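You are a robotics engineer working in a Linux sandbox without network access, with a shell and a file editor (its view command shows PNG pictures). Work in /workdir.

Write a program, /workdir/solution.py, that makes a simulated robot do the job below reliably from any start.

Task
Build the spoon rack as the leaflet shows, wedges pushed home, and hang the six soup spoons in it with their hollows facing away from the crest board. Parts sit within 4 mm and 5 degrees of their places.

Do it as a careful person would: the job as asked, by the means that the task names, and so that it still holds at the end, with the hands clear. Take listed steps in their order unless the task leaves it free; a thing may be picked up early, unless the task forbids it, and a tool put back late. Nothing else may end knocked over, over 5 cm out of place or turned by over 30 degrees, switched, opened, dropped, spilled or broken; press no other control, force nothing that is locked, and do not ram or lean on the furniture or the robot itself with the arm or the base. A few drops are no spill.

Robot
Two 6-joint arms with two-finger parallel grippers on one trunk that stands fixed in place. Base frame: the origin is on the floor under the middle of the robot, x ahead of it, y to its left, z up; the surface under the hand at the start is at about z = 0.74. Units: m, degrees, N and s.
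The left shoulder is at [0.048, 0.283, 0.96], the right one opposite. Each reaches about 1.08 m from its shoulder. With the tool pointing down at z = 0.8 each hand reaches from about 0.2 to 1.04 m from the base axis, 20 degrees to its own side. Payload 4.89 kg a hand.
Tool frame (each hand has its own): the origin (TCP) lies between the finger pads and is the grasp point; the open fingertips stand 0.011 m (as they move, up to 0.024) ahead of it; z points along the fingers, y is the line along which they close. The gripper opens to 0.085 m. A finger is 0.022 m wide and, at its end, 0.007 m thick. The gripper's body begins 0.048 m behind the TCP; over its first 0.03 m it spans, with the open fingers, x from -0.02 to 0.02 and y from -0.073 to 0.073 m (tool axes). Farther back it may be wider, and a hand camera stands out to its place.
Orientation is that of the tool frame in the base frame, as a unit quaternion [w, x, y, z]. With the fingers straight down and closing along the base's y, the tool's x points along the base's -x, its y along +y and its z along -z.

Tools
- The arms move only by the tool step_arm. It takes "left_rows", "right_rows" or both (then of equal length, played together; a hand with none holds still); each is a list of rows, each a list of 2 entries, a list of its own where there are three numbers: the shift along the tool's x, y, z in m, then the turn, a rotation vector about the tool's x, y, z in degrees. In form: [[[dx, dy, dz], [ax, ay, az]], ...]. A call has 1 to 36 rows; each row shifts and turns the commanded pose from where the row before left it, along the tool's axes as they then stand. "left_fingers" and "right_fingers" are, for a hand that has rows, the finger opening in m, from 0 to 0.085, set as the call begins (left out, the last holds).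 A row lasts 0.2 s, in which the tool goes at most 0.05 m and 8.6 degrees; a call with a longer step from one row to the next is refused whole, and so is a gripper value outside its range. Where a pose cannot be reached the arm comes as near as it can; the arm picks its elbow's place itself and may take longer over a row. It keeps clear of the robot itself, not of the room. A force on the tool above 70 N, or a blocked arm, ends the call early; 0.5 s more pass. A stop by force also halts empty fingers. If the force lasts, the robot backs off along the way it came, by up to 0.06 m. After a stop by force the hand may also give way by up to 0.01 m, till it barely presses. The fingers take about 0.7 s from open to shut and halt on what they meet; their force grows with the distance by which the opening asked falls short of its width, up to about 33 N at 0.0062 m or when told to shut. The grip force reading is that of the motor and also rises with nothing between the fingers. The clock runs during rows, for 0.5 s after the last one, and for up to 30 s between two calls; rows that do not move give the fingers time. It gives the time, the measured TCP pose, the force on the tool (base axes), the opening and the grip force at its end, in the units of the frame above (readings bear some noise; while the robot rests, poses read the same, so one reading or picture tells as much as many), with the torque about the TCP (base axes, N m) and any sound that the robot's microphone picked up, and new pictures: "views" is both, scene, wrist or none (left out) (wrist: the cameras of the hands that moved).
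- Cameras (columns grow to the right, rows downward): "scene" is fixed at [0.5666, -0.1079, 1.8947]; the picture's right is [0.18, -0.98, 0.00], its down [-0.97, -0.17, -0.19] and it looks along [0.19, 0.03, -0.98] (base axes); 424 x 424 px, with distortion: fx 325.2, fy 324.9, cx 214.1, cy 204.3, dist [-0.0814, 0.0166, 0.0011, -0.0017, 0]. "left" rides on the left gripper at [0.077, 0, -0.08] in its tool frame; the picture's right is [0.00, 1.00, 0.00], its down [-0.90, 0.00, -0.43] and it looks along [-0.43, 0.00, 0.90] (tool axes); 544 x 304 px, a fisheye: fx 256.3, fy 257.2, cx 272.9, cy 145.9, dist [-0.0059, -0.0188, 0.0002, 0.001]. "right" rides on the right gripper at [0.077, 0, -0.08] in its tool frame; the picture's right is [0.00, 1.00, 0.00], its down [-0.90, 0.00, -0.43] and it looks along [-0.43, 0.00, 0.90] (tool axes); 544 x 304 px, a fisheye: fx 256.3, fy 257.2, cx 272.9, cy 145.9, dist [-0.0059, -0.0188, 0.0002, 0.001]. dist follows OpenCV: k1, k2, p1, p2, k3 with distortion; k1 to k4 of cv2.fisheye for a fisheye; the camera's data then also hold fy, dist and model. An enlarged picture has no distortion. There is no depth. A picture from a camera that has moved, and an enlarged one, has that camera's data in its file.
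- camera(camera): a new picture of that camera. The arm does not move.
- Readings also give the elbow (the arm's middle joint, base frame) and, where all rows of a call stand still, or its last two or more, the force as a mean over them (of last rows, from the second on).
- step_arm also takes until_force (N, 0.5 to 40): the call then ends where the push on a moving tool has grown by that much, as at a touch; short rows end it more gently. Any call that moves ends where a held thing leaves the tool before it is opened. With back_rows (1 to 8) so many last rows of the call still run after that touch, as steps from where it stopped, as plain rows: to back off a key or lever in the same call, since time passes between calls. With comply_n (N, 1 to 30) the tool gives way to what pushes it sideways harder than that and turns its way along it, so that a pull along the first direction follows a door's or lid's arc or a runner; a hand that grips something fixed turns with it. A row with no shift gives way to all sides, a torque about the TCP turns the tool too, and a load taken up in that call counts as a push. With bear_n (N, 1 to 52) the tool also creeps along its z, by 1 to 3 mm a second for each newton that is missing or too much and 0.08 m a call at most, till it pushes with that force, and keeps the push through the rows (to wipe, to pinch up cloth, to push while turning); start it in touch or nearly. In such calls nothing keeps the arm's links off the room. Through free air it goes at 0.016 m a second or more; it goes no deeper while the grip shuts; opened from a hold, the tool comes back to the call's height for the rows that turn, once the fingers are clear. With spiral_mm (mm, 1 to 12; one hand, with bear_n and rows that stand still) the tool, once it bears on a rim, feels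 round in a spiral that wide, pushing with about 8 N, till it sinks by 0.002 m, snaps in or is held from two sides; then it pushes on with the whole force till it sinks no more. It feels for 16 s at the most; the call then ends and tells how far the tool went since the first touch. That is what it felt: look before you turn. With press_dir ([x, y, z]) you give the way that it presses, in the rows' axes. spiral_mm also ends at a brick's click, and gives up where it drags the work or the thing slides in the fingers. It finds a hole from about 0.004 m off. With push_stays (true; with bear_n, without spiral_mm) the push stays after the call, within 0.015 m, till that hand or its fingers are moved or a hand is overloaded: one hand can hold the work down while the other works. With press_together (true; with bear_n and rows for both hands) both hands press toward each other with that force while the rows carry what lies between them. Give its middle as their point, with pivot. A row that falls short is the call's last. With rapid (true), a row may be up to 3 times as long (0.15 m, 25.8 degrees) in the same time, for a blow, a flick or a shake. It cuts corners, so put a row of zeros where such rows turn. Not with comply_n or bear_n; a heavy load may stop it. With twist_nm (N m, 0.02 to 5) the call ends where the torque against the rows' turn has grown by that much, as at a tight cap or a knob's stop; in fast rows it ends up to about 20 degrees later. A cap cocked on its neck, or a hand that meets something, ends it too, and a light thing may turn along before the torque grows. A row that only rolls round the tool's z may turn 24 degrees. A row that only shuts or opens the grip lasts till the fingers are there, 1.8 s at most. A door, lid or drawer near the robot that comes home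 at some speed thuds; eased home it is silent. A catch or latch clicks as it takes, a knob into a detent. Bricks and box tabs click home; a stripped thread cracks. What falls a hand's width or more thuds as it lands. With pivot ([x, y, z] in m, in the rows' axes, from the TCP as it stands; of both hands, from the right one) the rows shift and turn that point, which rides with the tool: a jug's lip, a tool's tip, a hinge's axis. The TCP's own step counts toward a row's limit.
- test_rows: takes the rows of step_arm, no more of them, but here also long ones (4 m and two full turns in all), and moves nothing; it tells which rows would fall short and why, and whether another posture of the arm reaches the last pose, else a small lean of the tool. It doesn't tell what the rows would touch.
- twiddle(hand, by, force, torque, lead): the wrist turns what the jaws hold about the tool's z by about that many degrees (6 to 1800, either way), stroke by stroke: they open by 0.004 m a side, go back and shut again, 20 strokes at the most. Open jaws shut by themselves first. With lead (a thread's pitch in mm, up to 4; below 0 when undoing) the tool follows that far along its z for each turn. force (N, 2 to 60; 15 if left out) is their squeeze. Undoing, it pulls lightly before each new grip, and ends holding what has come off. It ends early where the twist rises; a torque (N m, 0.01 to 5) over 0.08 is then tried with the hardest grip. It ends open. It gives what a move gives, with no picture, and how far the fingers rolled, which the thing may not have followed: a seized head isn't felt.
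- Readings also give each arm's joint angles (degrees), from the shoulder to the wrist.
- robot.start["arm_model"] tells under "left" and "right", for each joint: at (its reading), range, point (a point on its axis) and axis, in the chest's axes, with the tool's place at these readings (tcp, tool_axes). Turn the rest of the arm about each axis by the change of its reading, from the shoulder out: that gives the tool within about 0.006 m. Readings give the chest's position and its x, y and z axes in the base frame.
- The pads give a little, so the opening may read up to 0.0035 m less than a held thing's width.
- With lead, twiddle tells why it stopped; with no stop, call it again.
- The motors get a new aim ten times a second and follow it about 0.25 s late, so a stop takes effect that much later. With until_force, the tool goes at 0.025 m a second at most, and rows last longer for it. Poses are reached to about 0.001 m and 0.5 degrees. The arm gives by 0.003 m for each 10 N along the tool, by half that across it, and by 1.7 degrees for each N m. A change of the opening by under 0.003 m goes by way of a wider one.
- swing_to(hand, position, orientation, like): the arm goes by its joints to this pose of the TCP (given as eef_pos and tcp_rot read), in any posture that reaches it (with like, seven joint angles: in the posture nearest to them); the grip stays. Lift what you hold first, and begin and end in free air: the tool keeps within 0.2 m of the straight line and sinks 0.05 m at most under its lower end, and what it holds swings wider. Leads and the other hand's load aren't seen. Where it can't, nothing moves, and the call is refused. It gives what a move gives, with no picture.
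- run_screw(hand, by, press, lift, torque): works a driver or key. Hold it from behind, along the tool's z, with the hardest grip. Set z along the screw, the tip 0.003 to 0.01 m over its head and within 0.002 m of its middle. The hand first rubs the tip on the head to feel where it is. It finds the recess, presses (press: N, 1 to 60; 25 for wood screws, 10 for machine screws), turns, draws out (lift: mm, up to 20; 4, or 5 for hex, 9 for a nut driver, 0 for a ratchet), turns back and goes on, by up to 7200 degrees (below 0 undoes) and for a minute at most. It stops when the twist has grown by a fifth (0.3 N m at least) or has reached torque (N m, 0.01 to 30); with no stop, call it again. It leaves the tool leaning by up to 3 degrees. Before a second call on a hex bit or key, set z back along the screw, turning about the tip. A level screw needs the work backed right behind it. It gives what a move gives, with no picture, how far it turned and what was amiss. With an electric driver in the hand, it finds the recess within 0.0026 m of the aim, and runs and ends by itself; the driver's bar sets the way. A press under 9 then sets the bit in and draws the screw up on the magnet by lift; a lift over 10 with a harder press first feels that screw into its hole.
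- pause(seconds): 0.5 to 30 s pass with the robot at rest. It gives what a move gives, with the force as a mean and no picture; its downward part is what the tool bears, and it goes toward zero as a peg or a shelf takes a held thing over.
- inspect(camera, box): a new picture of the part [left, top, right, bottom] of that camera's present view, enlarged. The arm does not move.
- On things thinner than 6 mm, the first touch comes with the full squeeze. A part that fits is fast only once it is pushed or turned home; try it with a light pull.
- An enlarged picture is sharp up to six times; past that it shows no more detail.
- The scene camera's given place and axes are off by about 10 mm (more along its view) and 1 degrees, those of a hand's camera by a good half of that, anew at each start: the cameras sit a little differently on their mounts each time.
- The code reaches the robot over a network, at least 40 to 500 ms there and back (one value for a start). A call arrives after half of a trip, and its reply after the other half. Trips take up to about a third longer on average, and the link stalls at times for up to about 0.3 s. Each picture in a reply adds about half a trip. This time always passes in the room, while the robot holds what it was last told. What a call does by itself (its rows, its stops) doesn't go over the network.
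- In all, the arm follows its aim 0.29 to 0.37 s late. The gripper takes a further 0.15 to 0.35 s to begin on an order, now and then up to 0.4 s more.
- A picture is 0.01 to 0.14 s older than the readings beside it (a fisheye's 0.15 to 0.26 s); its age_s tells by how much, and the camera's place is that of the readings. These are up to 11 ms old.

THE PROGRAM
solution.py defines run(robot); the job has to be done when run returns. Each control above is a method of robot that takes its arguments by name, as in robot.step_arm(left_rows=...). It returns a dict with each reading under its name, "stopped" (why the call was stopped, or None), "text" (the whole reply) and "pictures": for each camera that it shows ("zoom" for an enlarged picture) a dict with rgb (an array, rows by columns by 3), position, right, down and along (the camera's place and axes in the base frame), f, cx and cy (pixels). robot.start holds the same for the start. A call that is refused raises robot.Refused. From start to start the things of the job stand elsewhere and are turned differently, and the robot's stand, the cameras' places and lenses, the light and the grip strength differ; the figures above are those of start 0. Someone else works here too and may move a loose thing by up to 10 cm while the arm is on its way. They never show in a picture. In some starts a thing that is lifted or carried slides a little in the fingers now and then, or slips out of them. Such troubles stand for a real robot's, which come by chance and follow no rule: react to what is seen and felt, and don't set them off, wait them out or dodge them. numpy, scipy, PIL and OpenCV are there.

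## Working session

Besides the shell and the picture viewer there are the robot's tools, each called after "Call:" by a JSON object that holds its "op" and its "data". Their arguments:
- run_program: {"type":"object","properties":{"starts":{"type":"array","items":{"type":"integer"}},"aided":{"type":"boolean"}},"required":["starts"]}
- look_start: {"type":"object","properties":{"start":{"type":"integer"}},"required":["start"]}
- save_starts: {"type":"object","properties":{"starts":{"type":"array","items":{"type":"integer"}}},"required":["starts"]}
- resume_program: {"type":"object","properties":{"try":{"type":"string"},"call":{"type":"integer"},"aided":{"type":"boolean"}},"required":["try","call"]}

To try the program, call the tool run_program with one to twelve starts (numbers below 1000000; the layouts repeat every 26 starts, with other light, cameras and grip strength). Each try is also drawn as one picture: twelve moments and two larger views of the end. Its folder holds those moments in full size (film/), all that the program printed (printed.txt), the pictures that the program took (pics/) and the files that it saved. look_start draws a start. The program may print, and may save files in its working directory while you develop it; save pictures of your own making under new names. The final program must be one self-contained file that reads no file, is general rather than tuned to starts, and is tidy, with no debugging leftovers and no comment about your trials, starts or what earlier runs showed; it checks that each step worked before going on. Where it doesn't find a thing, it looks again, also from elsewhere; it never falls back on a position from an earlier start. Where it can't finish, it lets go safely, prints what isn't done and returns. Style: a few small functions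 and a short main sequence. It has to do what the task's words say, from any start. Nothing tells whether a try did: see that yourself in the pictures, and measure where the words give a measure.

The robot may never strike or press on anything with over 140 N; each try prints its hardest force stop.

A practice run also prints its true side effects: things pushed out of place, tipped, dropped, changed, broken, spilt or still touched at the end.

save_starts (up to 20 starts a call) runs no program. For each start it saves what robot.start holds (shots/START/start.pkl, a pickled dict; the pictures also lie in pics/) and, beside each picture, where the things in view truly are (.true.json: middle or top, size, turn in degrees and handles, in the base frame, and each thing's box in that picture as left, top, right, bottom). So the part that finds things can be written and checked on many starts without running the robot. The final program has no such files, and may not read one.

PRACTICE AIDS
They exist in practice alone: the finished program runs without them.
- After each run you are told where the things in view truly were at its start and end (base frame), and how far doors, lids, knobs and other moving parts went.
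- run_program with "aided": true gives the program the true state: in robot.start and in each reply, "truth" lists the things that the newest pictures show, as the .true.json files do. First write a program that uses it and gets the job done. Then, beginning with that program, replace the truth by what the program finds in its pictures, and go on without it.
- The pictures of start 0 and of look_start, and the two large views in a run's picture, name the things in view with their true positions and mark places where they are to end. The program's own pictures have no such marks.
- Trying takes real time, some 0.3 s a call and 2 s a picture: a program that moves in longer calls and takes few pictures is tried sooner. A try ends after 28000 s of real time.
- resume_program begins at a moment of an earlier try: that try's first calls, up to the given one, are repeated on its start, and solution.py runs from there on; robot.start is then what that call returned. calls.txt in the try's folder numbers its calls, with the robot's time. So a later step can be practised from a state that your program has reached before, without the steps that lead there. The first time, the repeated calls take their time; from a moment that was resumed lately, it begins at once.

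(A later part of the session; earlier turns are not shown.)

```bash
cd /workdir && cat src/70_survey.py; cat tmp/u12.py; cat dev/debug.py; cat dev/bias.py
```

```text
# ---------------------------------------------------------------- finding things

CELL, CORNER = 2, np.array([-40, -40])
LEVEL = (7, 7, 0.01, 0.01, 0.01, 2.5)
# For each shape: its outline's height over the bench, how far a first guess may be off, and the merit that it needs.
GUESSES = {FOOT: (22, UNCALIBRATED, 1.3), STAND: (27, UNCALIBRATED, 1.05), LEAFLET_HEM: (1, LEVEL, 0.75),
           SHELF: (22, (4, 4, 6, 2, 3, 2), 0.9), WEDGE: (12, (4, 4, 1, 1, 1, 5), 1.25),
           LONG_SPOON: (22, (4, 4, 6, 10, 5, 3), 1.1), SHORT_SPOON: (22, (4, 4, 6, 10, 6, 4), 1.1),
           **dict.fromkeys(FOOTPRINTS.values(), (1, (9, 9, 0.01, 0.01, 0.01, 4), 0.9)),
           **dict.fromkeys(RESTS, (6, (1.5, 1.5, 0.01, 0.01, 0.01, 1.5), 0.8))}
PLAY = {WEDGE: (3, 1, 1, 1, 1, 2), CREST: (5, 2, 2, 1, 3, 1), **dict.fromkeys(SPOONS, (4, 3, 3, 3, 6, 3))}
LOOSE = {SHELF: 2, LONG_SPOON: 3, SHORT_SPOON: 3, **dict.fromkeys(RESTS, 1), WEDGE: 4}
COUNTS = {SIDE: 2, CREST: 1, **LOOSE}
UNDERLAYS = (*RESTS, *RESTS.values())


def find_bench(views, within):
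    """The bench's frame, from the green area that the views show within this distance."""
    points = lattice((-200, -1500), (1900, 1700), 5, BENCH)
    green = np.zeros(points.shape[:2], bool)
    for view in views:
        near = norm(points - view.eye, axis=-1) < within
        green |= (sample(view.usable * view.likeness("bench"), view.pixels(points)) > 0.6) & near
    green = ndimage.binary_opening(green, np.ones((4, 4)))
    if green.sum() < 4000:
        raise Trouble("the bench is not in view")
    labels = ndimage.label(ndimage.binary_dilation(green, iterations=20))[0] * green
    spots = points[labels == np.argmax(np.bincount(labels[green]))]
    hull = spots[spatial.ConvexHull(spots[:, :2]).vertices]
    turn = pose(rz=min(np.arange(-90, 90, 0.5), key=lambda angle: np.ptp(hull @ heading(angle))))
    return turn @ pose(*carry(inv(turn), hull).min(0))


def blanket(height, beyond=0):
    """A layer that covers the bench from this far to the left of its right edge."""
    return Field(np.pad(np.ones((160, 70), bool), 1), (-10, beyond - 10), 10), height


def overview(room, offset=0):
    """Views of the bench from high above."""
    spots = zip(itertools.cycle((150 + offset, 400 - offset)), range(150, 1051, 150))
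    return [look_at(room.hands, carry(room.bench, (x, y, 0)), 430) for x, y in spots]


def fill_gaps(room, views):
    """Adds views of the largest parts of the bench top that these do not show."""
    points, large = carry(room.bench, lattice((0, 0), (550, room.length), 10, 8)), room.standing()
    unseen = ndimage.binary_erosion(np.min([thing.distance(points) for thing in large], 0) > 0)
    for _ in range(3):
        depths = ndimage.distance_transform_edt(unseen & (plan_view(views, "bench", points, large)[1] < 0))
        if depths.max() < 2:
            break
        target = points.reshape(-1, 3)[depths.argmax()]
        unseen &= norm(points - target, axis=-1) > 60
        views.append(look_at(room.hands, target, 380))


def bench_points(room, level):
    return carry(room.bench, lattice(CORNER, (700, room.length), CELL, level))


def variants(room, thing):
    """Poses that are easily mistaken for the thing's; there are more where it may have fallen."""
    shape, fallen = thing.shape, thing.shape in room.dropped or thing.shape is WEDGE
    ends = [pose(), pose(rz=180)] if shape in (WEDGE, STAND, LEAFLET, SIDE) else [pose()]
    rolls = [pose(rx=angle) for angle in (0, 22, -22, 44, -44)] if shape.bowl or fallen and shape is SHELF else [pose()]
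    rolls += [lying @ pose(rx=angle) for lying in OVERTURNED.get(shape, ())[:fallen]
              for angle in ((0, 20, -20) if shape.bowl else (0,))]
    return [thing.pose] * (len(rolls) > 2) + [levelled(thing.pose) @ end @ rolled for end in ends for rolled in rolls]


def slid(thing):
    """Poses to which a long board may have been shifted with most of its edges still in line."""
    return [thing.pose @ pose(x) for x in range(-96, 97, 12) if x and thing.shape in (FOOT, SHELF, STAND)]


def leeway(room, shape):
    """How far a first guess at the pose of a thing of this shape may be off."""
    return np.maximum(GUESSES[shape][1], (0, 0, 5, 6, 6, 0)) if shape in room.dropped else GUESSES[shape][1]


def afloat(room, thing):
    """How far a part seems to lie above the bench, rest or board that bears it; below zero if it seems sunk in."""
    points = carry(thing.pose, thing.shape.points)
    gaps = [other.distance(points).min() for other in room.without(thing) if other.shape not in SMALL]
    return min(gaps + [points[:, 2].min() - BENCH])


def best_fit(room, things, views, starts, spread, borne=False, pivot=None):
    """Fits things that lie together from each of several poses for the first of them; keeps the best fit.

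    A fit's merit is its support; with borne, it is less if the fit leaves the thing afloat or sunk.
    """
    parts, fits = [inv(things[0].pose) @ thing.pose for thing in things], []
    for start in starts:
        for thing, part in zip(things, parts):
            thing.pose = start @ part
        fits.append(Fit(things, views, spread, room.things, pivot))
        fits[-1].merit = fits[-1].support - (0.04 * max(abs(afloat(room, things[0])) - 1.5, 0) if borne else 0)
    best = max(fits, key=lambda fit: fit.merit)
    best.place(best.state)
    return best


def nearest(views, thing, count):
    return sorted(views, key=lambda view: norm(view.eye - thing.centre))[:count]


def doubt(shape, image, x, y, angle):
    """What speaks against a match in a plan view: walnut past a wedge's end, a leaflet sideways or off the bench."""
    if shape is WEDGE:
        ends = ((x, y) + np.outer([-36, -31, 31, 36], heading(angle)[:2])) / CELL
        return 0.4 * abs(sample(image, ends.reshape(2, 2, 2))).mean(1).max()
    return shape is LEAFLET_HEM and (abs(heading(angle)[1]) > 0.6 or x > 620)


def guesses(room, shape, views, raised=0):
    """Poses at which the views may show a thing of this shape that is not yet known, each with a score up to 1."""
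    level = GUESSES[shape][0] + raised
    image = plan_view(views, shape.material, bench_points(room, level), room.things)[0]
    if shape in (STAND, *FOOTPRINTS.values()):
        green = plan_view(views, "bench", bench_points(room, 0), room.things)[1]
        image = np.where(green < 0, -1, np.sqrt((1 - green) * np.maximum(image, 0)))
    found = [(score - doubt(shape, image, x, y, angle),
              room.bench @ pose(*CORNER + (x, y), level - shape.thick / 2, rz=angle) @ pose(*-shape.centre))
             for score, x, y, angle in matches(shape, image, CELL)]
    return sorted(found, key=lambda guess: -guess[0])


def overlaps(things, thing):
    """Whether the thing would lie where one of these does."""
    spine = carry(thing.pose, (thing.shape.balls[:, :3] + thing.shape.centre) / 2)
    return any((other.distance(spine) < 2).mean() > 0.15 for other in things)


def lacking(room, shape):
    """How many things of this shape have yet to be found."""
    return COUNTS[shape] - sum(thing.shape is shape for thing in room.things)


def discover(room, shape, views, count, raised=0):
    """Adds up to count things of this shape to the room, with what goes with them; returns those added."""
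    found, added = [], []
    for score, where in guesses(room, shape, views, raised)[:count + 4] if count > 0 else []:
        things = [Thing(part, where @ offset) for part, offset in GROUPS.get(shape, [(shape, pose())])]
        starts = [where] if shape.bowl and shape not in room.dropped else variants(room, things[0])
        near = nearest(views, things[0], 1 if shape in (FOOT, STAND, LEAFLET_HEM) else 3)
        fit = best_fit(room, things, near, starts, leeway(room, shape))
        if not raised or abs(afloat(room, things[0])) < 5:
            found.append((score + fit.support, things))
    for merit, things in sorted(found, key=lambda entry: -entry[0]):
        if merit > GUESSES[shape][2] and count and (shape in RESTS or not overlaps(room.things, things[0])):
            room.things, added, count = room.things + things, added + things, count - 1
    return added


def insist(room, shape, views):
    """Finds the one thing of this shape, with more views if need be."""
    for offset in (120, 250, None):
        things = discover(room, shape, views, 1)
        if things or offset is None:
            break
        views += overview(room, offset)
    if not things:
        raise Trouble(f"the {shape.name} was not found")
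    return things


def working_length(room, views):
    """How far from the bench's right edge the first large thing to the left of the stand lies."""
    green = plan_view(views, "bench", bench_points(room, 0), room.things)[1]
    solid = ndimage.binary_opening((green[:, 30:280] >= 0) & (green[:, 30:280] < 0.3), np.ones((12, 30)))
    places = CORNER[1] + CELL * np.flatnonzero(solid.any(1))
    return min(places[places > carry(inv(room.bench), room.stock[0].centre)[1] + 130], default=room.length) - 5


def shown(room, thing, views):
    """Whether the views show the thing where it is thought to be."""
    return Fit([Thing(thing.shape, thing.pose)], nearest(views, thing, 3), [1.5] * 6, room.without(thing)).support > 0.6


def fit_seated(room, thing, seat, views):
    """Fits a part that is thought to be in a seat, or to stand a little out of it."""
    starts = [shifted(thing.pose, room.rack[0].pose[:3, :3] @ seat.out * far) for far in (0, 6, 12, 18)]
    return best_fit(room, [thing], views, starts, PLAY.get(thing.shape, (2, 2, 2, 1, 1, 1)))


def reclaim(room, seat, views):
    """Counts a part that was lost from sight as put in, if the views show it in the seat it was meant for."""
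    thing = Thing(seat.shape, room.rack[0].pose @ seat.pose)
    fit = fit_seated(room, thing, seat, nearest(views, thing, 3))
    if fit.support > 0.65 and fit.seen > 35:
        thing.pose, thing.seat = thing.origin, seat
        room.things, room.rack = room.things + [thing], room.rack + [thing]


def empty_seats(room, seats):
    return [seat for seat in seats if all(thing.seat is not seat for thing in room.rack)]


def take_stock(room, views):
    """Finds the parts that lie about or have fallen on something, and the rests and other clutter between them."""
    fill_gaps(room, views)
    shapes = [shape for shape in COUNTS if shape in LOOSE or shape in room.dropped]
    doubtful = [thing for thing in room.things
                if thing.shape in shapes and not thing.seat and not shown(room, thing, views)]
    room.things = kept = [thing for thing in room.without(*doubtful) if thing.shape not in UNDERLAYS]
    for raised, shape in itertools.product((0, -10, 22, 115, 165), shapes):
        if raised <= 0 or shape in room.dropped and (shape in LOOSE or raised < 30):
            discover(room, FOOTPRINTS.get(shape, shape), views, lacking(room, shape), raised)
    for seat in empty_seats(room, SEATS)[:1]:
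        if seat.shape in room.dropped and lacking(room, seat.shape):
            reclaim(room, seat, views)
    for thing in doubtful:
        if lacking(room, thing.shape) and not overlaps(room.without(*kept), thing):
            room.things = room.things + [thing]
    room.stock = [thing for thing in room.stock if thing in room.things]
    points, low = bench_points(room, 12), [thing for thing in room.things if thing.shape in SMALL + UNDERLAYS]
    walnut = plan_view(views, "walnut", points, room.without(*low))[0]
    clutter = ndimage.binary_opening(abs(walnut) > 0.5, np.ones((3, 3)))
    for thing in low + room.standing():
        clutter &= thing.distance(points) > (12 if thing.shape in UNDERLAYS else 7)
    room.layers = [blanket(130, room.length), (Field(clutter, CORNER, CELL), 11)]


def orient(room, pictures):
    """Finds the bench in the first pictures, and draws the arms clear of its wall."""
    views = [View(pictures["scene"], Lens(pictures["scene"]))] + [hand.view(pictures[hand.name]) for hand in room.hands]
    for hand in room.hands:
        views[0].blank(hand.idle + (0, 0, 0, 40))
    room.bench, room.layers = find_bench(views, 3000), [blanket(265)]
    for hand in room.hands:
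        hand.withdraw()


def survey(room):
    """Finds all that is on the bench, and calibrates the hand cameras on the foot."""
    room.things, room.layers, room.length = [], [blanket(265)], 1400
    views, close = overview(room), []
    room.bench = find_bench(views, 800)
    room.rack, room.stock, leaflet = (insist(room, shape, views) for shape in (FOOT, STAND, LEAFLET_HEM))
    room.length = working_length(room, views)
    room.layers = [blanket(130, room.length), blanket(45)]
    for hand in room.hands:
        if len(vantages(hand, room.rack[0].centre, 250, [], 0)) > 5:
            for _ in range(5):
                close.append(look_at([hand], room.rack[0].centre, 250, [v for v in close if v.lens is hand.lens], 75))
    if calibrate(views + close, room.rack[0]) > 0.4 or not room.working():
        raise Trouble("the views of the foot do not agree")
    room.bench, room.wall = find_bench(views, 800), 30
    best_fit(room, room.stock, nearest(views + close, room.stock[0], 5), [flat(room.stock[0].pose, STAND.thick)], LEVEL)
    Fit(leaflet, nearest(views, leaflet[0], 3), LEVEL, room.things)
    take_stock(room, views)
exec(open('/workdir/dev/load.py').read())
room=Room(Fake(152)); P=start(152)['pictures']
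views=[View(P["scene"], Lens(P["scene"]))] + [hand.view(P[hand.name]) for hand in room.hands]
print(numbers(find_bench(views,3000)),[v.lens.bench for v in views],[bench_colour(log_colours(v.picture['rgb']))[1] for v in views])
montage([v.picture['rgb'] for v in views]+[np.uint8(np.dstack([v.likeness('bench')*250,(v.likeness('bench')>.6)*250,v.usable*80])) for v in views],3)
import pickle, time as _time, traceback
np.set_printoptions(precision=1, suppress=True, linewidth=220)
LOG, PK = open("log.txt", "w"), open("log.pkl", "wb")
STATE = dict(room=None, calls=0, views=0)
def say(*a): LOG.write(" ".join(str(x) for x in a) + "\n"); LOG.flush()
def keep(**d): pickle.dump(d, PK); PK.flush()
SH = {"rack foot": FOOT, "rack side": SIDE, "rack shelf": SHELF, "wedge": WEDGE, "crest board": CREST, "short cherry soup spoon": SHORT_SPOON, "long ash soup spoon": LONG_SPOON}
def sname(shape): return shape.name + ("%d" % shape.high[1] if shape in UNDERLAYS else "")
def gname(g): return 'w%.0f at%s lean%.0f tw%.0f bank%d cam%s' % (g.width, (g.hold[:3, 3] + g.hold[:3, 2] * fingertip(g.width)).round().astype(int), tilt(g.hold @ pose(rx=180)), abs(numbers(g.pose @ inv(g.hold))[5]), g.bank, g.hold[:2, 0].round())
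_step = Hand.follow
def _logged(self, poses, opening=None, **options):
    STATE["room"] = self.room; STATE["calls"] += (len(poses) + 35) // 36
    if self.load and len(poses) > 7: say("     carry z", [int(carry(p @ self.hold, self.load.shape.centre)[2] - BENCH) for p in poses[::max(len(poses) // 10, 1)]])
    try: return _step(self, poses, opening, **options)
    finally:
        if options.get("views") is None:
            say("    ", self.name[0], "#%d t%.0f" % (STATE["calls"], self.reply["time_s"]), "n%d" % len(poses), "" if opening is None else "open %.1f" % opening, options or "", "at", self.tool[:3, 3],
                "err", self.tool[:3, 3] - self.aim[:3, 3], "%.1f" % apart(self.tool, self.aim)[1], "F", self.force, "w%.1f" % self.width,
                (self.reply["stopped"] or "")[:70], [l for l in self.reply["text"].split("\n") if "out of reach" in l] or "", self.reply.get("sound") or "")
Hand.follow = _logged
_view = Hand.view
def _viewed(self, picture):
    view = _view(self, picture)
    view.truth = self.reply.get("truth"); view.index = STATE["views"]; STATE["views"] += 1
    keep(picture=dict(picture, rgb=cv2.imencode(".png", picture["rgb"])[1]), tcp=view.tool[:3, 3], hand=self.name, width=self.width, bench=self.lens.bench, error=self.lens.error, truth=view.truth,
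         poses=[(sname(t.shape), t.pose) for t in self.room.things], load=self.load and self.room.things.index(self.load), frame=self.room.bench, length=self.room.length)
    return view
Hand.view = _viewed
def true_of(thing, views):
    found = [t for v in views[-1:] for t in (getattr(v, "truth", None) or []) if SH.get(t["name"]) is thing.shape]
    if not found: return ""
    t = min(found, key=lambda t: norm(np.array(t["centre"]) * 1000 - thing.centre))
    turn = (t["yaw"] - yaw(thing.pose) + 90) % 180 - 90
    return "TRUE-belief %s yaw %.1f tilt %.0f/%.0f" % (np.array(t["centre"]) * 1000 - thing.centre, turn, t["tilt"], tilt(thing.pose))
_fit = Fit.__init__
def _fitted(self, things, views, *a, **k):
    _fit(self, things, views, *a, **k)
    if STATE.get("verbose"):
        t = things[0]
        say("   fit", t.shape.name + "+" * (len(things) > 1), [getattr(v, "index", -1) for v in views], "sup %.2f seen %.0f" % (self.support, self.seen), self.state, true_of(t, views),
            "roll %.0f afloat %.1f" % (roll(t.pose), afloat(STATE["room"], t)) if t.shape.bowl and tilt(t.pose) < 70 else "")
        keep(index=getattr(views[-1], "index", -1), fitted=[(sname(t.shape), t.pose) for t in things])
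Fit.__init__ = _fitted
def _wrap(name, describe=lambda *a: "", verbose=None):
    inner = globals()[name]
    def outer(*a, **k):
        say("==" if name in ("fill", "place_foot", "review", "build") else " -", name, describe(*a), "#%d cpu%.0f" % (STATE["calls"], _time.process_time()))
        before = STATE.get("verbose")
        if verbose is not None: STATE["verbose"] = verbose
        try: return inner(*a, **k)
        except Trouble as e:
            if name in ("build", "place_foot", "review"): say("!! TROUBLE", e)
            raise
        finally:
            STATE["verbose"] = before
            if name == "review": save_room(a[0], "room_review%d.pkl" % STATE["calls"]); say("  found", " ".join("%s%s" % (t.shape.name[:2], t.centre.round().astype(int)) for t in a[0].things if t.shape in LOOSE and not t.seat))
    globals()[name] = outer
_wrap("fill", lambda room, seat: "%d %s" % (SEATS.index(seat), seat.name), True)
_wrap("place_foot", verbose=True); _wrap("build", verbose=True); _wrap("review", verbose=False)
_wrap("locate", lambda room, thing, hand: "%s %s" % (thing.shape.name, thing.centre))
_wrap("grasp", lambda room, m, v: "%s %s %s cost %.1f %s" % (m.thing.shape.name, m.hand.name, gname(m.grip), m.cost, "to seat" if m.seat else "to %s" % numbers(m.target)[[0, 1, 5]]))
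_wrap("verify", lambda room, t, v: t.shape.name); _wrap("peck", lambda room, m, a, b: "%s %s" % (a, b))
for _n in ("rake", "insert", "put_down", "drag", "push_home", "finish", "regrip"): _wrap(_n)
def rack_truth(views, shape):
    T = views and views[-1].truth or []
    foot = [t for t in T if t["name"] == "rack foot"]
    if not foot: return
    room = STATE["room"]; site = min((pose(*np.array(foot[0]["centre"]) * 1000 + 11 * Z, rz=foot[0]["yaw"] + a) for a in (0, 180)), key=lambda p: apart(p, room.rack[0].pose)[1])
    say("  TRUE rack:", " ".join("%s%s y%.0f t%.0f" % (t["name"].split()[-1][:2], carry(inv(site), np.array(t["centre"]) * 1000), (t["yaw"] - yaw(site) + 180) % 360 - 180, t["tilt"]) for t in T if SH.get(t["name"]) is shape and t["centre"][2] > 0.8 and abs(carry(inv(site), np.array(t["centre"]) * 1000)[0]) < 150))
_verify = verify
def verify(room, thing, views):
    try: return _verify(room, thing, views)
    finally: rack_truth(views, thing.shape)
def save_room(room, name):
    pickle.dump(dict(bench=room.bench, length=room.length, clutter=room.layers[1][0].values < 0, things=[(sname(t.shape), t.pose) for t in room.things], seats=[SEATS.index(t.seat) if t.seat else None for t in room.things], ready=[h.lens.calibrated for h in room.hands]), open(name, "wb"))
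_survey = survey
def survey(room):
    try: _survey(room)
    except Trouble as e: say("!! TROUBLE", e); raise
    save_room(room, "room.pkl")
    say("explored", [(t.shape.name[:2]) for t in room.things], [(h.lens.calibrated, h.lens.error) for h in room.hands])
_run = run
def run(robot):
    try: _run(robot)
    except Exception as e:
        say("!! ENDED", traceback.format_exc()); print("ENDED", repr(e)[:200])
    finally: say("end cpu%.0f" % _time.process_time())
SKIP = set()
_empty = empty_seats
def empty_seats(room, seats): return [s for s in _empty(room, seats) if s not in SKIP]
def persist(room, step, *arguments):
    setbacks = []
    while True:
        try:
            if setbacks and step is not survey: review(room, (0, 120, 250)[len(setbacks) % 3])
            return step(room, *arguments)
        except Trouble as trouble:
            setbacks.append((len(room.rack), len(SKIP)))
            if setbacks.count(setbacks[-1]) > 3:
                seat = (empty_seats(room, arguments[0]) + [None])[0] if arguments else None
                if not seat or seat.shape not in SMALL or room.loads() or len(SKIP) > 1: raise
                SKIP.add(seat); say("!! SKIPPED", seat.name)

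def tilt(transform):
    return np.degrees(np.arccos(np.clip(transform[2, 2], -1, 1)))
_peck0 = peck
def peck(room, move, along, across):
    if move.seat.shape is CREST and not STATE.get("biased") and int(room.hands[0].robot.start["pictures"]["scene"]["rgb"].sum()) % 2:
        STATE["biased"] = True; along = 6; say("!! BIASED crest")
    return _peck0(room, move, along, across)
```

```bash
cd /workdir && cat src/50_hands.py src/55_views.py; cat dev/load.py dev/fake.py dev/build.sh
```

```text
BACK, LIFT = 40, 34 * Z


class Hand(Arm):
    """An arm with its gripper and camera. aim is the pose last commanded, tool the one last read.

    load is the thing it holds, grasp the grip used for it, and hold the load's pose in the tool's frame.
    """

    def __init__(self, robot, room, name):
        super().__init__(name)
        self.robot, self.room, self.load, self.grasp, self.hold = robot, room, None, None, None
        self.lens = Lens(robot.start["pictures"][name])
        self.read(robot.start)
        self.aim, self.halt = self.tool, ""
        self.wait_at(self.tool)

    def wait_at(self, rest):
        """Makes this the pose in which the hand waits while the other works; idle fills the arm there."""
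        balls = np.r_[self.chain(self.joints(rest))[1], placed(rest, gripper_balls(85))]
        self.rest, self.idle = rest, balls[balls[:, 3] > 20]

    def read(self, reply):
        self.reply, self.tool = reply, pose(*np.array(reply[self.name + "_eef_pos"]) * 1000)
        self.tool[:3, :3] = Rotation.from_quat(np.roll(reply[self.name + "_tcp_rot"], -1)).as_matrix()
        self.width, self.force = reply[self.name + "_grip_width"] * 1000, np.array(reply[self.name + "_force"])
        if self.load:
            self.load.pose = self.tool @ self.hold

    def bulk(self, opening=0):
        """Balls in the tool's frame that fill the gripper, opened at least this far, and its load."""
        own = gripper_balls(max(opening, self.width))
        return np.r_[own, placed(self.hold, self.load.shape.balls)] if self.load else own

    def clearance(self, joints, bulk, things=None):
        """The least gap to the room, with these things in it, for each posture; -100 for one that is impossible."""
        able, things = self.slack(joints) > -4, things or self.room.without(self.load)
        gaps, bulk = np.full(able.shape, -100.0), np.broadcast_to(bulk, able.shape + bulk.shape[-2:])
        for first in range(0, able.sum(), 400):
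            batch = tuple(index[first:first + 400] for index in np.nonzero(able))
            tools, links = self.chain(joints[batch])
            balls = np.concatenate([links, placed(tools, bulk[batch])], -2)
            gaps[batch] = np.where(folded(tools, links), -100, self.room.clearance(balls, self, things))
        return gaps

    def follow(self, poses, opening=None, **options):
        """Commands these poses one after the other; tells whether the arm stopped on the way."""
        if opening is not None:
            options[self.name + "_fingers"] = float(np.clip(opening, 0, 85)) / 1000
        for first in range(0, len(poses), 36):
            path = np.array([self.aim, *poses[first:first + 36]])
            steps = [numbers(step) for step in inv(path[:-1]) @ path[1:]]
            rows = [[(step[:3] / 1000).tolist(), step[3:].tolist()] for step in steps]
            self.read(self.robot.step_arm(**{self.name + "_rows": rows}, **options))
            self.aim = path[-1]
            self.halt = self.reply["stopped"] or ("out of reach" if "out of reach" in self.reply["text"] else "")
            if self.halt:
                passed = [path[0]] + [p for a, b in zip(path, path[1:]) for p in between(a, b, 0.5, 0.5)]
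                self.aim = min(passed, key=lambda p: np.dot(apart(p, self.tool), (1, 3)))
            if "now the measured one" in self.halt or "out of reach" in self.halt:
                self.aim = self.tool
            if self.load and (self.width < 3 or "left the" in self.halt):
                lost, self.load = self.load, None
                lost.pose = lost.origin
                self.room.dropped.add(lost.shape)
                self.grip(self.grasp.opening)
                raise Trouble(f"the {lost.shape.name} slipped out of the {self.name} hand")
            if self.halt:
                return True
        return False

    def shift(self, vector, step=15, **options):
        """A straight move from the commanded pose; tells whether it was stopped."""
        return self.follow(between(self.aim, shifted(self.aim, vector), step), **options)

    def settle(self, goal, within=0.8, tip=pose()):
        """Corrects the aim till the tool, or a tip that it carries, is at a near goal; tells whether it was stopped."""
        for share in (1, 0.7, 0.6, 0.6, 0.6, 0.6):
            error = numbers(inv(self.tool @ tip) @ goal @ tip)
            if norm(error[:3]) < within and norm(error[3:]) < 0.7 * within:
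                break
            if self.follow(between(self.aim, self.aim @ tip @ pose(*error * share) @ inv(tip), 4, 2), until_force=5):
                return True
        return False

    def grip(self, opening):
        self.follow([self.aim], opening)

    def adopt(self, thing, grip):
        """Takes a thing on which the fingers have shut as the load; the pads have squared and centred it."""
        miss = numbers(inv(thing.pose @ grip.pose) @ self.tool)
        self.load, self.grasp, self.hold = thing, grip, inv(grip.hold @ pose(miss[0], 0, miss[2], ry=miss[4]))

    def release(self, opening):
        """Lets go and draws back along the fingers."""
        self.load = None
        self.grip(opening)
        self.shift(-BACK * self.aim[:3, 2], 10)

    def waypoints(self, ends):
        """Postures through which a way between two tool poses may lead: theirs, and more above and around them.

        With a load there are also postures that hold it low over the bench, between them or along its front.
        """
        own, random = self.joints(ends), np.random.default_rng(0)
        backed = [self.joints(tools) for tools in (ends @ pose(z=-50), shifted(ends, 50 * Z), shifted(ends, 120 * Z))]
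        spread = random.uniform(0.2, 1.3, (200, 1))
        drawn = own[0] + (own[1] - own[0]) * random.choice((0, 0.5, 1), (200, 1))
        drawn += spread * (random.normal(size=(200, 6)) * (12, 12, 20, 25, 20, 30) - 20 * RAISE)
        nodes = np.concatenate([own, *backed, *(own - angle * RAISE for angle in (5, 12, 22, 36)), drawn])
        if not self.load:
            return nodes
        turned, gone = np.clip(random.uniform(-0.4, 1.2, (2, 200, 1)), 0, 1)
        tools = self.chain(own[0] + (own[1] - own[0]) * turned)[0]
        first, last = (ends @ self.hold)[:, :3] @ np.r_[self.load.shape.centre, 1]
        shifts = first + (last - first) * gone + random.normal(size=(200, 3)) * 70 * random.random((200, 1))
        depths = carry(inv(self.room.bench), shifts[::2])[:, 0]
        shifts[::2] += np.outer(random.uniform(50, 150, 100) - depths, self.room.bench[:3, 0])
        shifts -= (tools @ self.hold)[:, :3] @ np.r_[self.load.shape.centre, 1]
        lowest = placed(tools @ self.hold, self.load.shape.balls)[..., 2].min(1)
        shifts[:, 2] = BENCH + 28 + random.exponential(60, 200) - lowest
        return np.r_[nodes, self.joints(shifted(tools, shifts))]

    def risks(self, joints, plan):
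        """How bad a fall of the load would be at these postures: from high, out of reach, on things in the plan."""
        if not self.load:
            return np.zeros(len(joints))
        points = placed(inv(self.room.bench) @ self.chain(joints)[0] @ self.hold, self.load.shape.balls[::3])[..., :3]
        middle = points.mean(1)
        return (np.maximum(points[..., 2].min(1) - 40, 0) / 25 + np.maximum(80 - middle[:, :2].min(1), 0) / 8
                + np.maximum(middle[:, 0] - 320, 0) / 25 + (plan(middle) < 25))

    def route(self, goal, opening=0):
        """Tool poses along a short and safe free way to the goal, or None; it may be narrow only near its ends."""
        bulk, ends = self.bulk(opening), np.array([self.aim, goal])
        tight = self.clearance(self.joints(ends), bulk)
        margin = 13 if self.load and self.load.shape in FOOTPRINTS else 26
        plan = self.load and floor_plan(self.room, self.room.without(self.load))

        def free(joints):
            far = np.stack([remoteness(self.chain(joints)[0], end) for end in ends], 1)
            needed = (tight - 2 + 0.2 * np.maximum(far - 40, 0)).min(1)
            return self.clearance(joints, bulk) >= np.minimum(needed, margin)

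        nodes = self.waypoints(ends)
        nodes = nodes[free(nodes)]
        risks, places = self.risks(nodes, plan) / 2, self.chain(nodes)[0][:, :3, 3]
        lengths, risks, legs = spatial.distance.cdist(nodes, nodes), risks + risks[:, None], {}
        tolls, untried = np.full(lengths.shape, 8.0), np.ones(lengths.shape, bool)
        for attempt in range(600 if tight[1] > 5 else 0):
            caution = 0.5 ** (attempt / 140) ** 2
            distances, onward = csgraph.dijkstra(lengths * (1 + caution * risks) + tolls, True, 1, True)
            if np.isinf(distances[0]):
                break
            way = [0]
            while way[-1] != 1:
                way.append(onward[way[-1]])
            for a, b in set(zip(way, way[1:])) - set(legs):
                leg = np.linspace(nodes[a], nodes[b], int(max(abs(nodes[b] - nodes[a]) / (1, 1, 1, 2, 2, 4))) + 2)
                blocked = [*leg[::6][~free(leg[::6])]] or [*leg[~free(leg)]]
                legs[a, b], both = leg, ([a, b], [b, a])
                untried[both], risks[both], tolls[both] = False, self.risks(leg, plan).mean(), np.inf if blocked else 8
                if blocked:
                    tolls += 20 * untried * (passing(places, self.chain(blocked[len(blocked) // 2])[0][:3, 3]) < 40)
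            cost = (lengths * (1 + caution * risks) + tolls)[way[:-1], way[1:]].sum()
            if cost <= distances[0] * (1.05 + attempt / 300):
                return self.paced(np.concatenate([legs[leg] for leg in zip(way, way[1:])]), bulk)
        return None

    def paced(self, joints, bulk):
        """Tool poses along these postures, one for each row, closer together where the way is narrow."""
        tools = self.chain(joints)[0]
        steps = remoteness(tools[1:], tools[:-1])
        gone = np.r_[0, np.cumsum(steps)]
        pace = np.min(np.clip(0.7 * self.clearance(joints, bulk), 7, 46) + 0.3 * abs(gone - gone[:, None]), 1)
        turns = remoteness(tools[1:], tools[:-1], 0) / 16
        time = np.r_[0, np.cumsum(np.maximum(turns, steps / pace[1:]) + 1e-6)]
        times = np.linspace(0, time[-1], int(time[-1]) + 2)[1:]
        return list(self.chain(np.stack([np.interp(times, time, angles) for angles in joints.T], 1))[0])

    def go(self, goal, opening=None, poses=None, **options):
        """Moves to the goal through free air, with the other arm out of the way; tells whether a touch stopped it."""
        poses = poses or self.route(goal, opening or 0)
        if not poses:
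            raise Trouble(f"no free way for the {self.name} arm")
        for other in self.room.hands:
            if other is not self and not other.resting():
                other.go(other.rest)
        poses = [p for a, b in zip([self.aim] + poses, poses) for p in between(a, b, 49, 8.4)]
        if self.follow(poses, opening, **options) and not options:
            raise Trouble(f"the {self.name} arm was stopped: {self.halt}")
        self.aim = self.aim @ pose(*numbers(inv(self.aim) @ self.tool) / 2)
        return bool(self.halt)

    def resting(self):
        return max(apart(self.aim, self.rest)) < 8

    def withdraw(self):
        """Chooses a place to wait at that is well clear of the wall, and goes there."""
        postures = np.array([(pan, -12, 105, 95, 90, 0.0) for pan in range(-30, 61, 15)])
        rest = self.chain(postures[np.argmax(np.minimum(self.clearance(postures, self.bulk()), 50))])[0]
        self.go(rest)
        self.wait_at(rest)

    def look(self):
        """A picture from the hand's camera at rest."""
        self.follow([self.aim], views="wrist")
        return self.view(self.reply["pictures"][self.name])

    def view(self, picture):
        view = View(picture, self.lens, self.tool[:3, 3], gripper_balls(self.width)[:-4])
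        self.tool = view.tool
        if self.load:
            self.load.pose = self.tool @ self.hold
        return view


class Room:
    """The bench, whose frame lies at its front right corner with x to the back, and all that stands on it.

    length is how far to the left the work reaches, wall how far to the right of the bench the arms may go. Of the
    things, rack lists the foot and what is built on it, and stock the stand and what is in it. misses lists the
    tool poses at which a grip has failed, and dropped holds the shapes of which one has fallen.
    """

    def __init__(self, robot):
        self.things, self.rack, self.stock, self.layers, self.misses, self.dropped = [], [], [], [], [], set()
        self.hands = [Hand(robot, self, name) for name in ("left", "right")]
        self.bench, self.length, self.wall = pose(z=BENCH), None, -30

    def without(self, *things):
        return [thing for thing in self.things if thing not in things]

    def standing(self):
        """All things but the parts that lie about and their rests."""
        return [thing for thing in self.things if thing.seat or thing.shape not in (*LOOSE, *UNDERLAYS)]

    def working(self):
        return [hand for hand in self.hands if hand.lens.calibrated]

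    def loads(self):
        return [hand.load for hand in self.hands if hand.load]

    def clearance(self, balls, hand, things):
        """For each set of balls the least gap to the bench, the things, the wall at the right and the other arm.

        The arm's links, whose balls are the largest, need more room over the bench than the gripper.
        """
        points, radii = balls[..., :3].reshape(-1, 3), balls[..., 3].ravel()
        local = carry(inv(self.bench), points)
        gaps = local[:, 2].copy()
        for field, height in self.layers:
            near = local[:, 2] - radii < height + 60
            gaps[near] = np.minimum(gaps[near], extruded(field(local[near]), local[near, 2] - height))
        gaps -= 15 * (radii > 45)
        low = np.flatnonzero(local[:, 2] - radii < 330)
        for thing, far in zip(things, spatial.distance.cdist([thing.centre for thing in things] + [X], points[low])):
            near = low[far - radii[low] < thing.shape.radius + 40]
            if len(near):
                gaps[near] = np.minimum(gaps[near], thing.distance(points[near]))
        gaps = np.minimum(gaps, local[:, 1] + self.wall)
        idle, = (other.idle for other in self.hands if other is not hand)
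        near = np.all((points > idle[:, :3].min(0) - 220) & (points < idle[:, :3].max(0) + 220), 1)
        to_idle = spatial.distance.cdist(points[near], idle[:, :3]) - idle[:, 3]
        gaps[near] = np.minimum(gaps[near], to_idle.min(1) - 45)
        return (gaps - radii).reshape(balls.shape[:-1]).min(-1)
# ---------------------------------------------------------------- where to look from

def vantages(hand, target, distance, taken, wanted):
    """Free tool poses, with costs, whose camera faces the target and differs by wanted degrees from those taken."""
    ways = [Z] + [heading(a) * np.cos(up) + Z * np.sin(up)
                  for up in np.radians((72, 56, 40)) for a in range(0, 360, 30)]
    cameras = np.array([frame(target + way * distance, heading(spin + 7), -way)
                        for way in ways for spin in range(0, 360, 30)])
    tools = cameras @ inv(MOUNT)
    joints = hand.joints(tools)
    costs = norm((joints - hand.joints(hand.aim)) * (2, 1, 0.5, 0.7, 1, 0.5), axis=1) / 8 + 25 * (1 + cameras[:, 2, 2])
    for view in taken:
        sideways = np.degrees(np.arccos(np.clip(cameras[:, :3, 2] @ unit(target - view.eye), -1, 1)))
        turned = np.degrees(Rotation.from_matrix(view.tool[:3, :3].T @ tools[:, :3, :3]).magnitude())
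        costs += np.maximum(wanted - np.minimum(sideways, 45) - np.maximum(turned - 45, 0) * (wanted > 45), 0)
    for thing in hand.room.things:
        if thing is not hand.load and thing.distance(target) > 15:
            costs += 60 * np.repeat(thing.hides(target[None].repeat(len(ways), 0), cameras[::12, :3, 3]), 12)
    free = (hand.clearance(joints, hand.bulk()) > 18) & (hand.slack(joints) > 5)
    return [(cost, hand, tool) for cost, tool in zip(costs[free], tools[free])]


def look_at(hands, target, distance, taken=(), wanted=45):
    """A view of the target from about this distance, with the handiest of the hands."""
    for farther in (1, 1.4, 1.9):
        options = [option for hand in hands for option in vantages(hand, target, distance * farther, taken, wanted)]
        for _, hand, tool in sorted(options, key=lambda option: option[0])[:3]:
            poses = hand.route(tool)
            if poses:
                hand.go(tool, poses=poses)
                return hand.look()
    raise Trouble("no place to look from")
import glob,sys
sys.path.insert(0,'/workdir/dev')
for _f in sorted(glob.glob('/workdir/src/*.py')): exec(compile(open(_f).read(),_f,'exec'))
from truth import *
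from PIL import Image
import time
np.set_printoptions(precision=2,suppress=True,linewidth=170)
SH={'rack foot':FOOT,'rack side':SIDE,'rack shelf':SHELF,'wedge':WEDGE,'crest board':CREST,'short cherry soup spoon':SHORT_SPOON,'long ash soup spoon':LONG_SPOON}
def true_things(T):
    out=[]
    for t in T:
        s=SH[t['name']]; c=np.array(t['centre'])*1000
        a=t['yaw']+(180 if s in(WEDGE,LONG_SPOON,SHORT_SPOON) else 0)
        th=Thing(s,pose(*c,rz=a)@pose(*-s.centre)); th.tilt=t['tilt']; out.append(th)
    return out
def draw(view,things,others=(),scale=1,colour=(255,0,255)):
    im=cv2.resize(view.picture['rgb'],None,fx=scale,fy=scale,interpolation=cv2.INTER_CUBIC)
    for t in things:
        e=Edges(view,[t],[o for o in list(things)+list(others) if o is not t],2)
        for p in e.pixels: cv2.circle(im,tuple(np.rint(((p+.5)*scale-.5)*16).astype(int)),10,colour,-1,cv2.LINE_AA,4)
    return im
def montage(ims,cols,out='/workdir/tmp/a.png'):
    w=max(i.shape[1] for i in ims); rows=[]
    for k in range(0,len(ims),cols):
        h=max(i.shape[0] for i in ims[k:k+cols]); r=np.zeros((h,w*cols,3),np.uint8)
        for j,i in enumerate(ims[k:k+cols]): r[:i.shape[0],j*w:j*w+i.shape[1]]=i
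        rows.append(r)
    Image.fromarray(np.vstack(rows)).save(out)
import pickle
NAMES={s.name:s for s in (FOOT,SIDE,SHELF,WEDGE,CREST,LONG_SPOON,SHORT_SPOON,STAND)}
NAMES.update({s.name+"%d"%s.high[1]:s for s in UNDERLAYS})
class _L: pass
def records(run):
    f=open(glob.glob(f'/workdir/runs/{run}/log.pkl')[0],'rb'); R=[]
    while True:
        try: R.append(pickle.load(f))
        except Exception: break
    if 'views' in R[0]: return R[0]['views']
    V=[r for r in R if 'picture' in r]
    for r in R:
        if 'index' in r: V[r['index']].setdefault('fitted',[]).extend(r['fitted'])
    return V
class logged:
    def __init__(self,run): self.R=records(run); self.C={}
    def __len__(self): return len(self.R)
    def __getitem__(self,i):
        if isinstance(i,slice): return [self[k] for k in range(len(self.R))[i]]
        if i not in self.C:
            v=self.R[i]; l=_L(); l.bench=v['bench']; l.error=v['error']; p=dict(v['picture'])
            if p['rgb'].ndim<3: p['rgb']=cv2.imdecode(p['rgb'],1)
            w=View(p,l,v['tcp'],gripper_balls(v['width'])[:-4]) if v['hand']!='scene' else View(p,l)
            w.things=[Thing(NAMES[n],p) for n,p in v['poses'] if n in NAMES]; w.truth=v['truth']; w.hand=v['hand']; w.fitted=[Thing(NAMES[n],p) for n,p in v.get('fitted',[])]; w.load=v.get('load'); w.index=i; w.frame=v.get('frame'); self.C[i]=w
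        return self.C[i]
def survey_log(run, calibrated=True):
    D=pickle.load(open(glob.glob(f'/workdir/runs/{run}/log.pkl')[0],'rb')); lenses={}; V=[]
    for v in D['views']:
        if v['hand'] not in lenses:
            l=lenses[v['hand']]=_L(); l.bench=v['bench']; l.true=[w['error'] for w in D['views'] if w['hand']==v['hand']][-1]
            l.error=l.true.copy() if calibrated else np.zeros(7)
        w=View(v['picture'],lenses[v['hand']],v['tcp'],gripper_balls(v['width'])[:-4]); w.hand=v['hand']; w.truth=v['truth']; w.index=len(V)
        w.things=[Thing(NAMES[n],p) for n,p in v['poses'] if n in NAMES]; V.append(w)
    room=Room.__new__(Room); room.things=[]; room.layers=[]; room.hands=[]; room.bench=D['bench']
    return room,V
S12=[0,1,2,3,5,6,7,8,13,15,16,22]
exec(open('/workdir/dev/fake.py').read())
NAMES[LEAFLET.name]=LEAFLET
def load_room(s,path=None):
    D=pickle.load(open(path or f'/workdir/tmp/room{s}.pkl','rb')); room=Room(Fake(s)); room.bench,room.length,room.wall=D['bench'],D['length'],-30
    room.layers=[blanket(265)]
    for hand in room.hands: hand.withdraw(); hand.lens.calibrated=not(s in(1,16) and hand.name=='right')
    room.wall=30; room.things=[Thing(NAMES[n],p) for n,p in D['things']]
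    room.rack=[t for t in room.things if t.shape is FOOT]; room.stock=[t for t in room.things if t.shape in (STAND,SIDE,CREST)]
    room.layers=[blanket(130,room.length),(Field(D['clutter'],CORNER,CELL),11)]
    for t,k in zip(room.things,D.get('seats',[])):
        if k is not None: t.seat=SEATS[k]; room.rack.append(t)
    return room
def blame(room,hand,tool,opening,skip):
    j=hand.joints(tool); sl=hand.slack(j)
    if sl<2: return -100+sl,'reach j%d'%np.argmin(np.minimum(j-LIMITS[:,0],LIMITS[:,1]-j))+'=%.0f'%j[np.argmin(np.minimum(j-LIMITS[:,0],LIMITS[:,1]-j))]
    b=np.r_[hand.chain(j)[1],placed(tool,gripper_balls(opening))]; loc=carry(inv(room.bench),b[:,:3]); c={'bench':loc[:,2],'wall':loc[:,1]+room.wall}
    for k,(f,h) in enumerate(room.layers): c['layer%d'%k]=extruded(f(loc),loc[:,2]-h)
    for k,t in enumerate(room.things):
        if t not in skip: c[t.shape.name+str(k)]=t.distance(b[:,:3])
    for o in room.hands:
        if o is not hand:
            idle=o.idle; c['other arm']=(spatial.distance.cdist(b[:,:3],idle[:,:3])-idle[:,3]).min(1)-15
    n=min(c,key=lambda n:(c[n]-b[:,3]).min()); g=c[n]-b[:,3]; i=g.argmin()
    return g[i],'%s ball%d(r%.0f) sl%.0f'%(n,i,b[i,3],sl)
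def why(room,shape,place,lift,skip,top=3):
    out=[]; G=GRIPS[shape]
    for hand in room.hands:
        for g in G.each:
            t=place@g.pose; r=[blame(room,hand,x,g.opening,skip) for x in (t,t@pose(z=-BACK),shifted(t,lift))]
            k=int(np.argmin([r[0][0],r[1][0]-6,r[2][0]-6])); out.append((r[k][0]-6*(k>0),'%s %s k%d %s'%(hand.name[0],gname(g),k,r[k][1])))
    return ' | '.join('%.0f %s'%o for o in sorted(out,reverse=True)[:top])
def gname(g): return 'w%.0f at%s lean%.0f tw%.0f b%d'%(g.width,(g.hold[:3,3]+g.hold[:3,2]*fingertip(g.width)).round().astype(int),tilt(g.hold@pose(rx=180)),abs(numbers(g.pose@inv(g.hold))[5]),g.bank)
def topview(room,extra=()):
    im=np.dstack([(room.layers[1][0].values<0)*120]*3).astype(np.uint8)
    for t,col in [(t,(255,100,0)) for t in room.things]+list(extra):
        for p in (carry(inv(room.bench)@t.pose,t.shape.points)[:,:2]-CORNER)/CELL: cv2.circle(im,tuple(p.astype(int)),0,col,-1)
    im=cv2.copyMakeBorder(im,0,max(0,600-im.shape[0]),0,0,0)[:600]
    return np.ascontiguousarray(im.transpose(1,0,2)[::-1,::-1])

def tilt(transform):
    return np.degrees(np.arccos(np.clip(transform[2, 2], -1, 1)))
import json
class pictured:
    """views of a run without a log, from its pics folder; foot=(x,y,yaw) calibrates"""
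    def __init__(self,run,foot=None):
        self.F=sorted(glob.glob(f'/workdir/runs/{run}/pics/*t.png'),key=lambda f:int(f.split('/')[-1].split('_')[0])); self.C={}
        self.calls=[int(f.split('/')[-1].split('_')[0]) for f in self.F]
        self.lenses={n:Lens(self.pic(k)) for k in (0,1) for n in [self.F[k].split('_')[-1][:-4]]}
        if foot: print('cal',calibrate(self[2:19],Thing(FOOT,pose(*foot[:2],762,rz=foot[2]))))
    def pic(self,i): return dict(json.load(open(self.F[i][:-3]+'json')),rgb=np.array(Image.open(self.F[i]).convert('RGB')))
    def __len__(self): return len(self.F)
    def __getitem__(self,i):
        if isinstance(i,slice): return [self[k] for k in range(len(self.F))[i]]
        if i not in self.C:
            n=self.F[i].split('_')[-1][:-4]; p=self.pic(i); v=View(p,self.lenses[n],None,np.r_[gripper_balls(getattr(self,'width',40))[:-4]]); v.index=i; v.hand=n; v.call=self.calls[i]; self.C[i]=v
        return self.C[i]
def replay_survey(run,s):
    """survey on the recorded pictures; afterwards look_at gives V[V.next], ..."""
    global look_at
    V=pictured(run); room=Room(Fake(s%26)); V.next=2; V.width=85
    for h in room.hands: h.lens=V.lenses[h.name]
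    def look_at(*a,**k): V.next+=1; return V[V.next-1]
    room.bench=find_bench(V[2:9],800); room.layers=[blanket(265)]
    for h in room.hands: h.withdraw()
    survey(room); V.width=40
    return room,V
def listing(room): return ' '.join('%s%s%.0f'%(t.shape.name[:5],t.centre.round().astype(int),yaw(t.pose)) for t in room.things if not t.seat)
# kinematic fake robot for offline tests of the planning: no physics, pictures are those of the start
class Fake:
    class Refused(Exception): pass
    def __init__(self, s):
        self.start = start(s); self.start["truth"] = truth(s); self.state = dict(self.start); self.rows = 0; self.calls = 0
    def step_arm(self, **kw):
        self.calls += 1
        for n in ("left", "right"):
            if n + "_rows" in kw:
                T = pose(*np.array(self.state[n + "_eef_pos"]) * 1000); T[:3, :3] = Rotation.from_quat(np.roll(self.state[n + "_tcp_rot"], -1)).as_matrix()
                assert len(kw[n + "_rows"]) <= 36
                for d, a in kw[n + "_rows"]:
                    assert norm(d) <= .05 and norm(a) <= 8.6, (d, a)
                    T = T @ pose(*np.array(d) * 1000, *a); self.rows += 1
                self.state[n + "_eef_pos"] = (T[:3, 3] / 1000).tolist(); self.state[n + "_tcp_rot"] = np.roll(Rotation.from_matrix(T[:3, :3]).as_quat(), 1).tolist()
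                if n + "_fingers" in kw: self.state[n + "_grip_width"] = kw[n + "_fingers"]
                c = T @ MOUNT; p = dict(self.start["pictures"][n]); p.update(position=(c[:3, 3] / 1000).tolist(), right=c[:3, 0], down=c[:3, 1], along=c[:3, 2])
                self.state["pictures"] = {n: p}
        self.state["time_s"] = self.rows * .2 + self.calls * .8; self.state["stopped"] = None; self.state["text"] = ""
        return dict(self.state)
#!/bin/bash
# usage: dev/build.sh [extra files...]
cd /workdir; python - "$@" <<'P'
import glob,sys
parts=[open(f).read().strip('\n') for f in sorted(glob.glob('src/*.py'))+sys.argv[1:]]
open('solution.py','w').write('\n\n\n'.join(parts)+'\n')
P
python -m py_compile solution.py && wc -l solution.py; rm -rf __pycache__
```

```bash
cd /workdir; dev/build.sh; awk 'length>120' src/*.py; sed -n 1,110p src/30_vision.py
```

```text
2013 solution.py
# ---------------------------------------------------------------- pictures

MOUNT = frame((77, 0, -80), (-0.903, 0, -0.43), (-0.43, 0, 0.903))
UNCALIBRATED = (9, 9, 6, 1, 1, 2)
# Logarithms of red/green, blue/green and brightness, less those of the bench top: the mean and the spread.
COLOURS = {"oak": ((0.42, -0.29, 0.1), (0.09, 0.15, 0.7)), "walnut": ((0.32, -0.01, -0.4), (0.11, 0.1, 0.5)),
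           "ash": ((0.27, -0.12, 0.5), (0.08, 0.12, 0.37)), "cherry": ((0.57, -0.34, 0.1), (0.09, 0.12, 0.5)),
           "paper": ((0.17, 0.11, 0.6), (0.08, 0.08, 0.3)), "bench": ((0, 0, -0.2), (0.08, 0.09, 0.9))}


def log_colours(rgb):
    logs = np.log(cv2.GaussianBlur(rgb.astype(np.float32), (0, 0), 0.6) + 4)
    return np.stack([logs[..., 0] - logs[..., 1], logs[..., 2] - logs[..., 1], logs[..., 1]], -1)


def bench_colour(colours):
    """The median colour of the green pixels and their share."""
    red, blue, light = np.moveaxis(colours, -1, 0)
    green = (light > 3.6) & (blue < 0.03) & (red + blue < -0.15) & (red < -0.08)
    return (np.median(colours[green], 0) if green.any() else np.array([-0.15, -0.11, 4.7])), green.mean()


class Lens:
    """What is known of a camera: the colour it gives the bench, and its error of place, turn and scale (%)."""

    def __init__(self, picture):
        self.bench, self.error, self.calibrated = bench_colour(log_colours(picture["rgb"]))[0], np.zeros(7), False


class View:
    """A picture and the place it was taken from; a hand camera's view knows its tool pose and fingers."""

    def __init__(self, picture, lens, tcp=None, fingers=np.zeros((0, 4))):
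        self.picture, self.lens = picture, lens
        self.nominal = frame(np.array(picture["position"]) * 1000, picture["down"], np.array(picture["along"]))
        self.tool = self.nominal @ inv(MOUNT)
        if tcp is not None:
            self.tool[:3, 3] = tcp
            self.nominal = self.tool @ MOUNT
        colours = log_colours(picture["rgb"])
        own, share = bench_colour(colours)
        self.colours = (colours - np.r_[lens.bench[:2], (own if share > 0.03 else lens.bench)[2]]).astype(np.float32)
        self.levels = (picture["rgb"].astype(np.float32) / 255) ** 1.4 * 300
        self.usable = cv2.blur(picture["rgb"].max(-1), (5, 5)) > 6
        self.usable = cv2.erode(self.usable.astype(np.float32), np.ones((7, 7)), borderValue=0)
        self.blank(placed(self.tool, fingers))

    def blank(self, balls):
        """Leaves out what these balls cover."""
        for (column, row), ball in zip(self.pixels(balls[:, :3]), balls):
            radius = self.picture["f"] * (ball[3] + 1.5) / norm(ball[:3] - self.eye)
            if abs(column) + abs(row) < 5000:
                cv2.circle(self.usable, (int(column), int(row)), int(radius), 0, -1)

    @property
    def eye(self):
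        return carry(self.nominal, self.lens.error[:3])

    def pixels(self, points, error=None):
        error, picture = self.lens.error if error is None else error, self.picture
        local = carry(inv(self.nominal @ pose(*error[:6])), points)
        flat = local[..., :2] / np.maximum(local[..., 2:], 1e-3)
        radius = norm(flat, axis=-1, keepdims=True) + 1e-9
        if picture.get("model") == "fisheye":
            angle = np.arctan(radius)
            flat = flat / radius * angle * np.polyval(np.r_[picture["dist"][::-1], 1], angle ** 2)
        elif "dist" in picture:
            k1, k2, p1, p2 = picture["dist"][:4]
            skew = 2 * flat * (flat @ [p2, p1])[..., None] + radius ** 2 * [p2, p1]
            flat = flat * (1 + k1 * radius ** 2 + k2 * radius ** 4) + skew
        focal = np.array([picture["f"], picture.get("fy", picture["f"])]) * (1 + error[6] / 100)
        return np.clip(flat * focal + (picture["cx"], picture["cy"]), -1e4, 1e4)

    def likeness(self, material):
        """For each pixel, from 0 to 1, how like this material it looks; where red is clipped, it may be redder."""
        mean, spread = np.float32(COLOURS[material])
        off = (self.colours - mean) / spread
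        clipped = (self.picture["rgb"][..., 0] > 247) & (self.picture["rgb"][..., 2] < 215) & (off[..., 0] < 0)
        off[clipped, 0] /= 3
        return np.minimum(1.4 * np.exp(-0.5 * (off ** 2).sum(-1)), 1)


def sample(image, pixels):
    """The image at a two-dimensional array of pixel positions."""
    return cv2.remap(np.asarray(image, np.float32), pixels.astype(np.float32), None, cv2.INTER_LINEAR)


def lattice(low, high, cell, height):
    columns, rows = np.meshgrid(np.arange(low[0], high[0], cell), np.arange(low[1], high[1], cell))
    return np.stack([columns, rows, np.full(columns.shape, float(height))], -1)


def plan_view(views, material, points, hiding=()):
    """The likeness to a material at these points, mostly from the nearest view, and the highest in any view.

    Both are -1 where no view shows the point.
    """
    total, weight = np.zeros((2,) + points.shape[:2])
    highest = weight - 1
    for view in views:
        pixels, far = view.pixels(points), norm(points - view.eye, axis=-1)
        shown = (sample(view.usable, pixels) > 0.9) & (far < 800)
        for thing in hiding:
            shown[shown] = ~thing.hides(points[shown], view.eye)
        trust, likeness = shown * (300 / far) ** 6, sample(view.likeness(material), pixels)
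        total, weight = total + trust * likeness, weight + trust
        highest = np.maximum(highest, np.where(shown, likeness, -1))
    return np.where(weight > 0, total / np.maximum(weight, 1e-9), -1), highest
```

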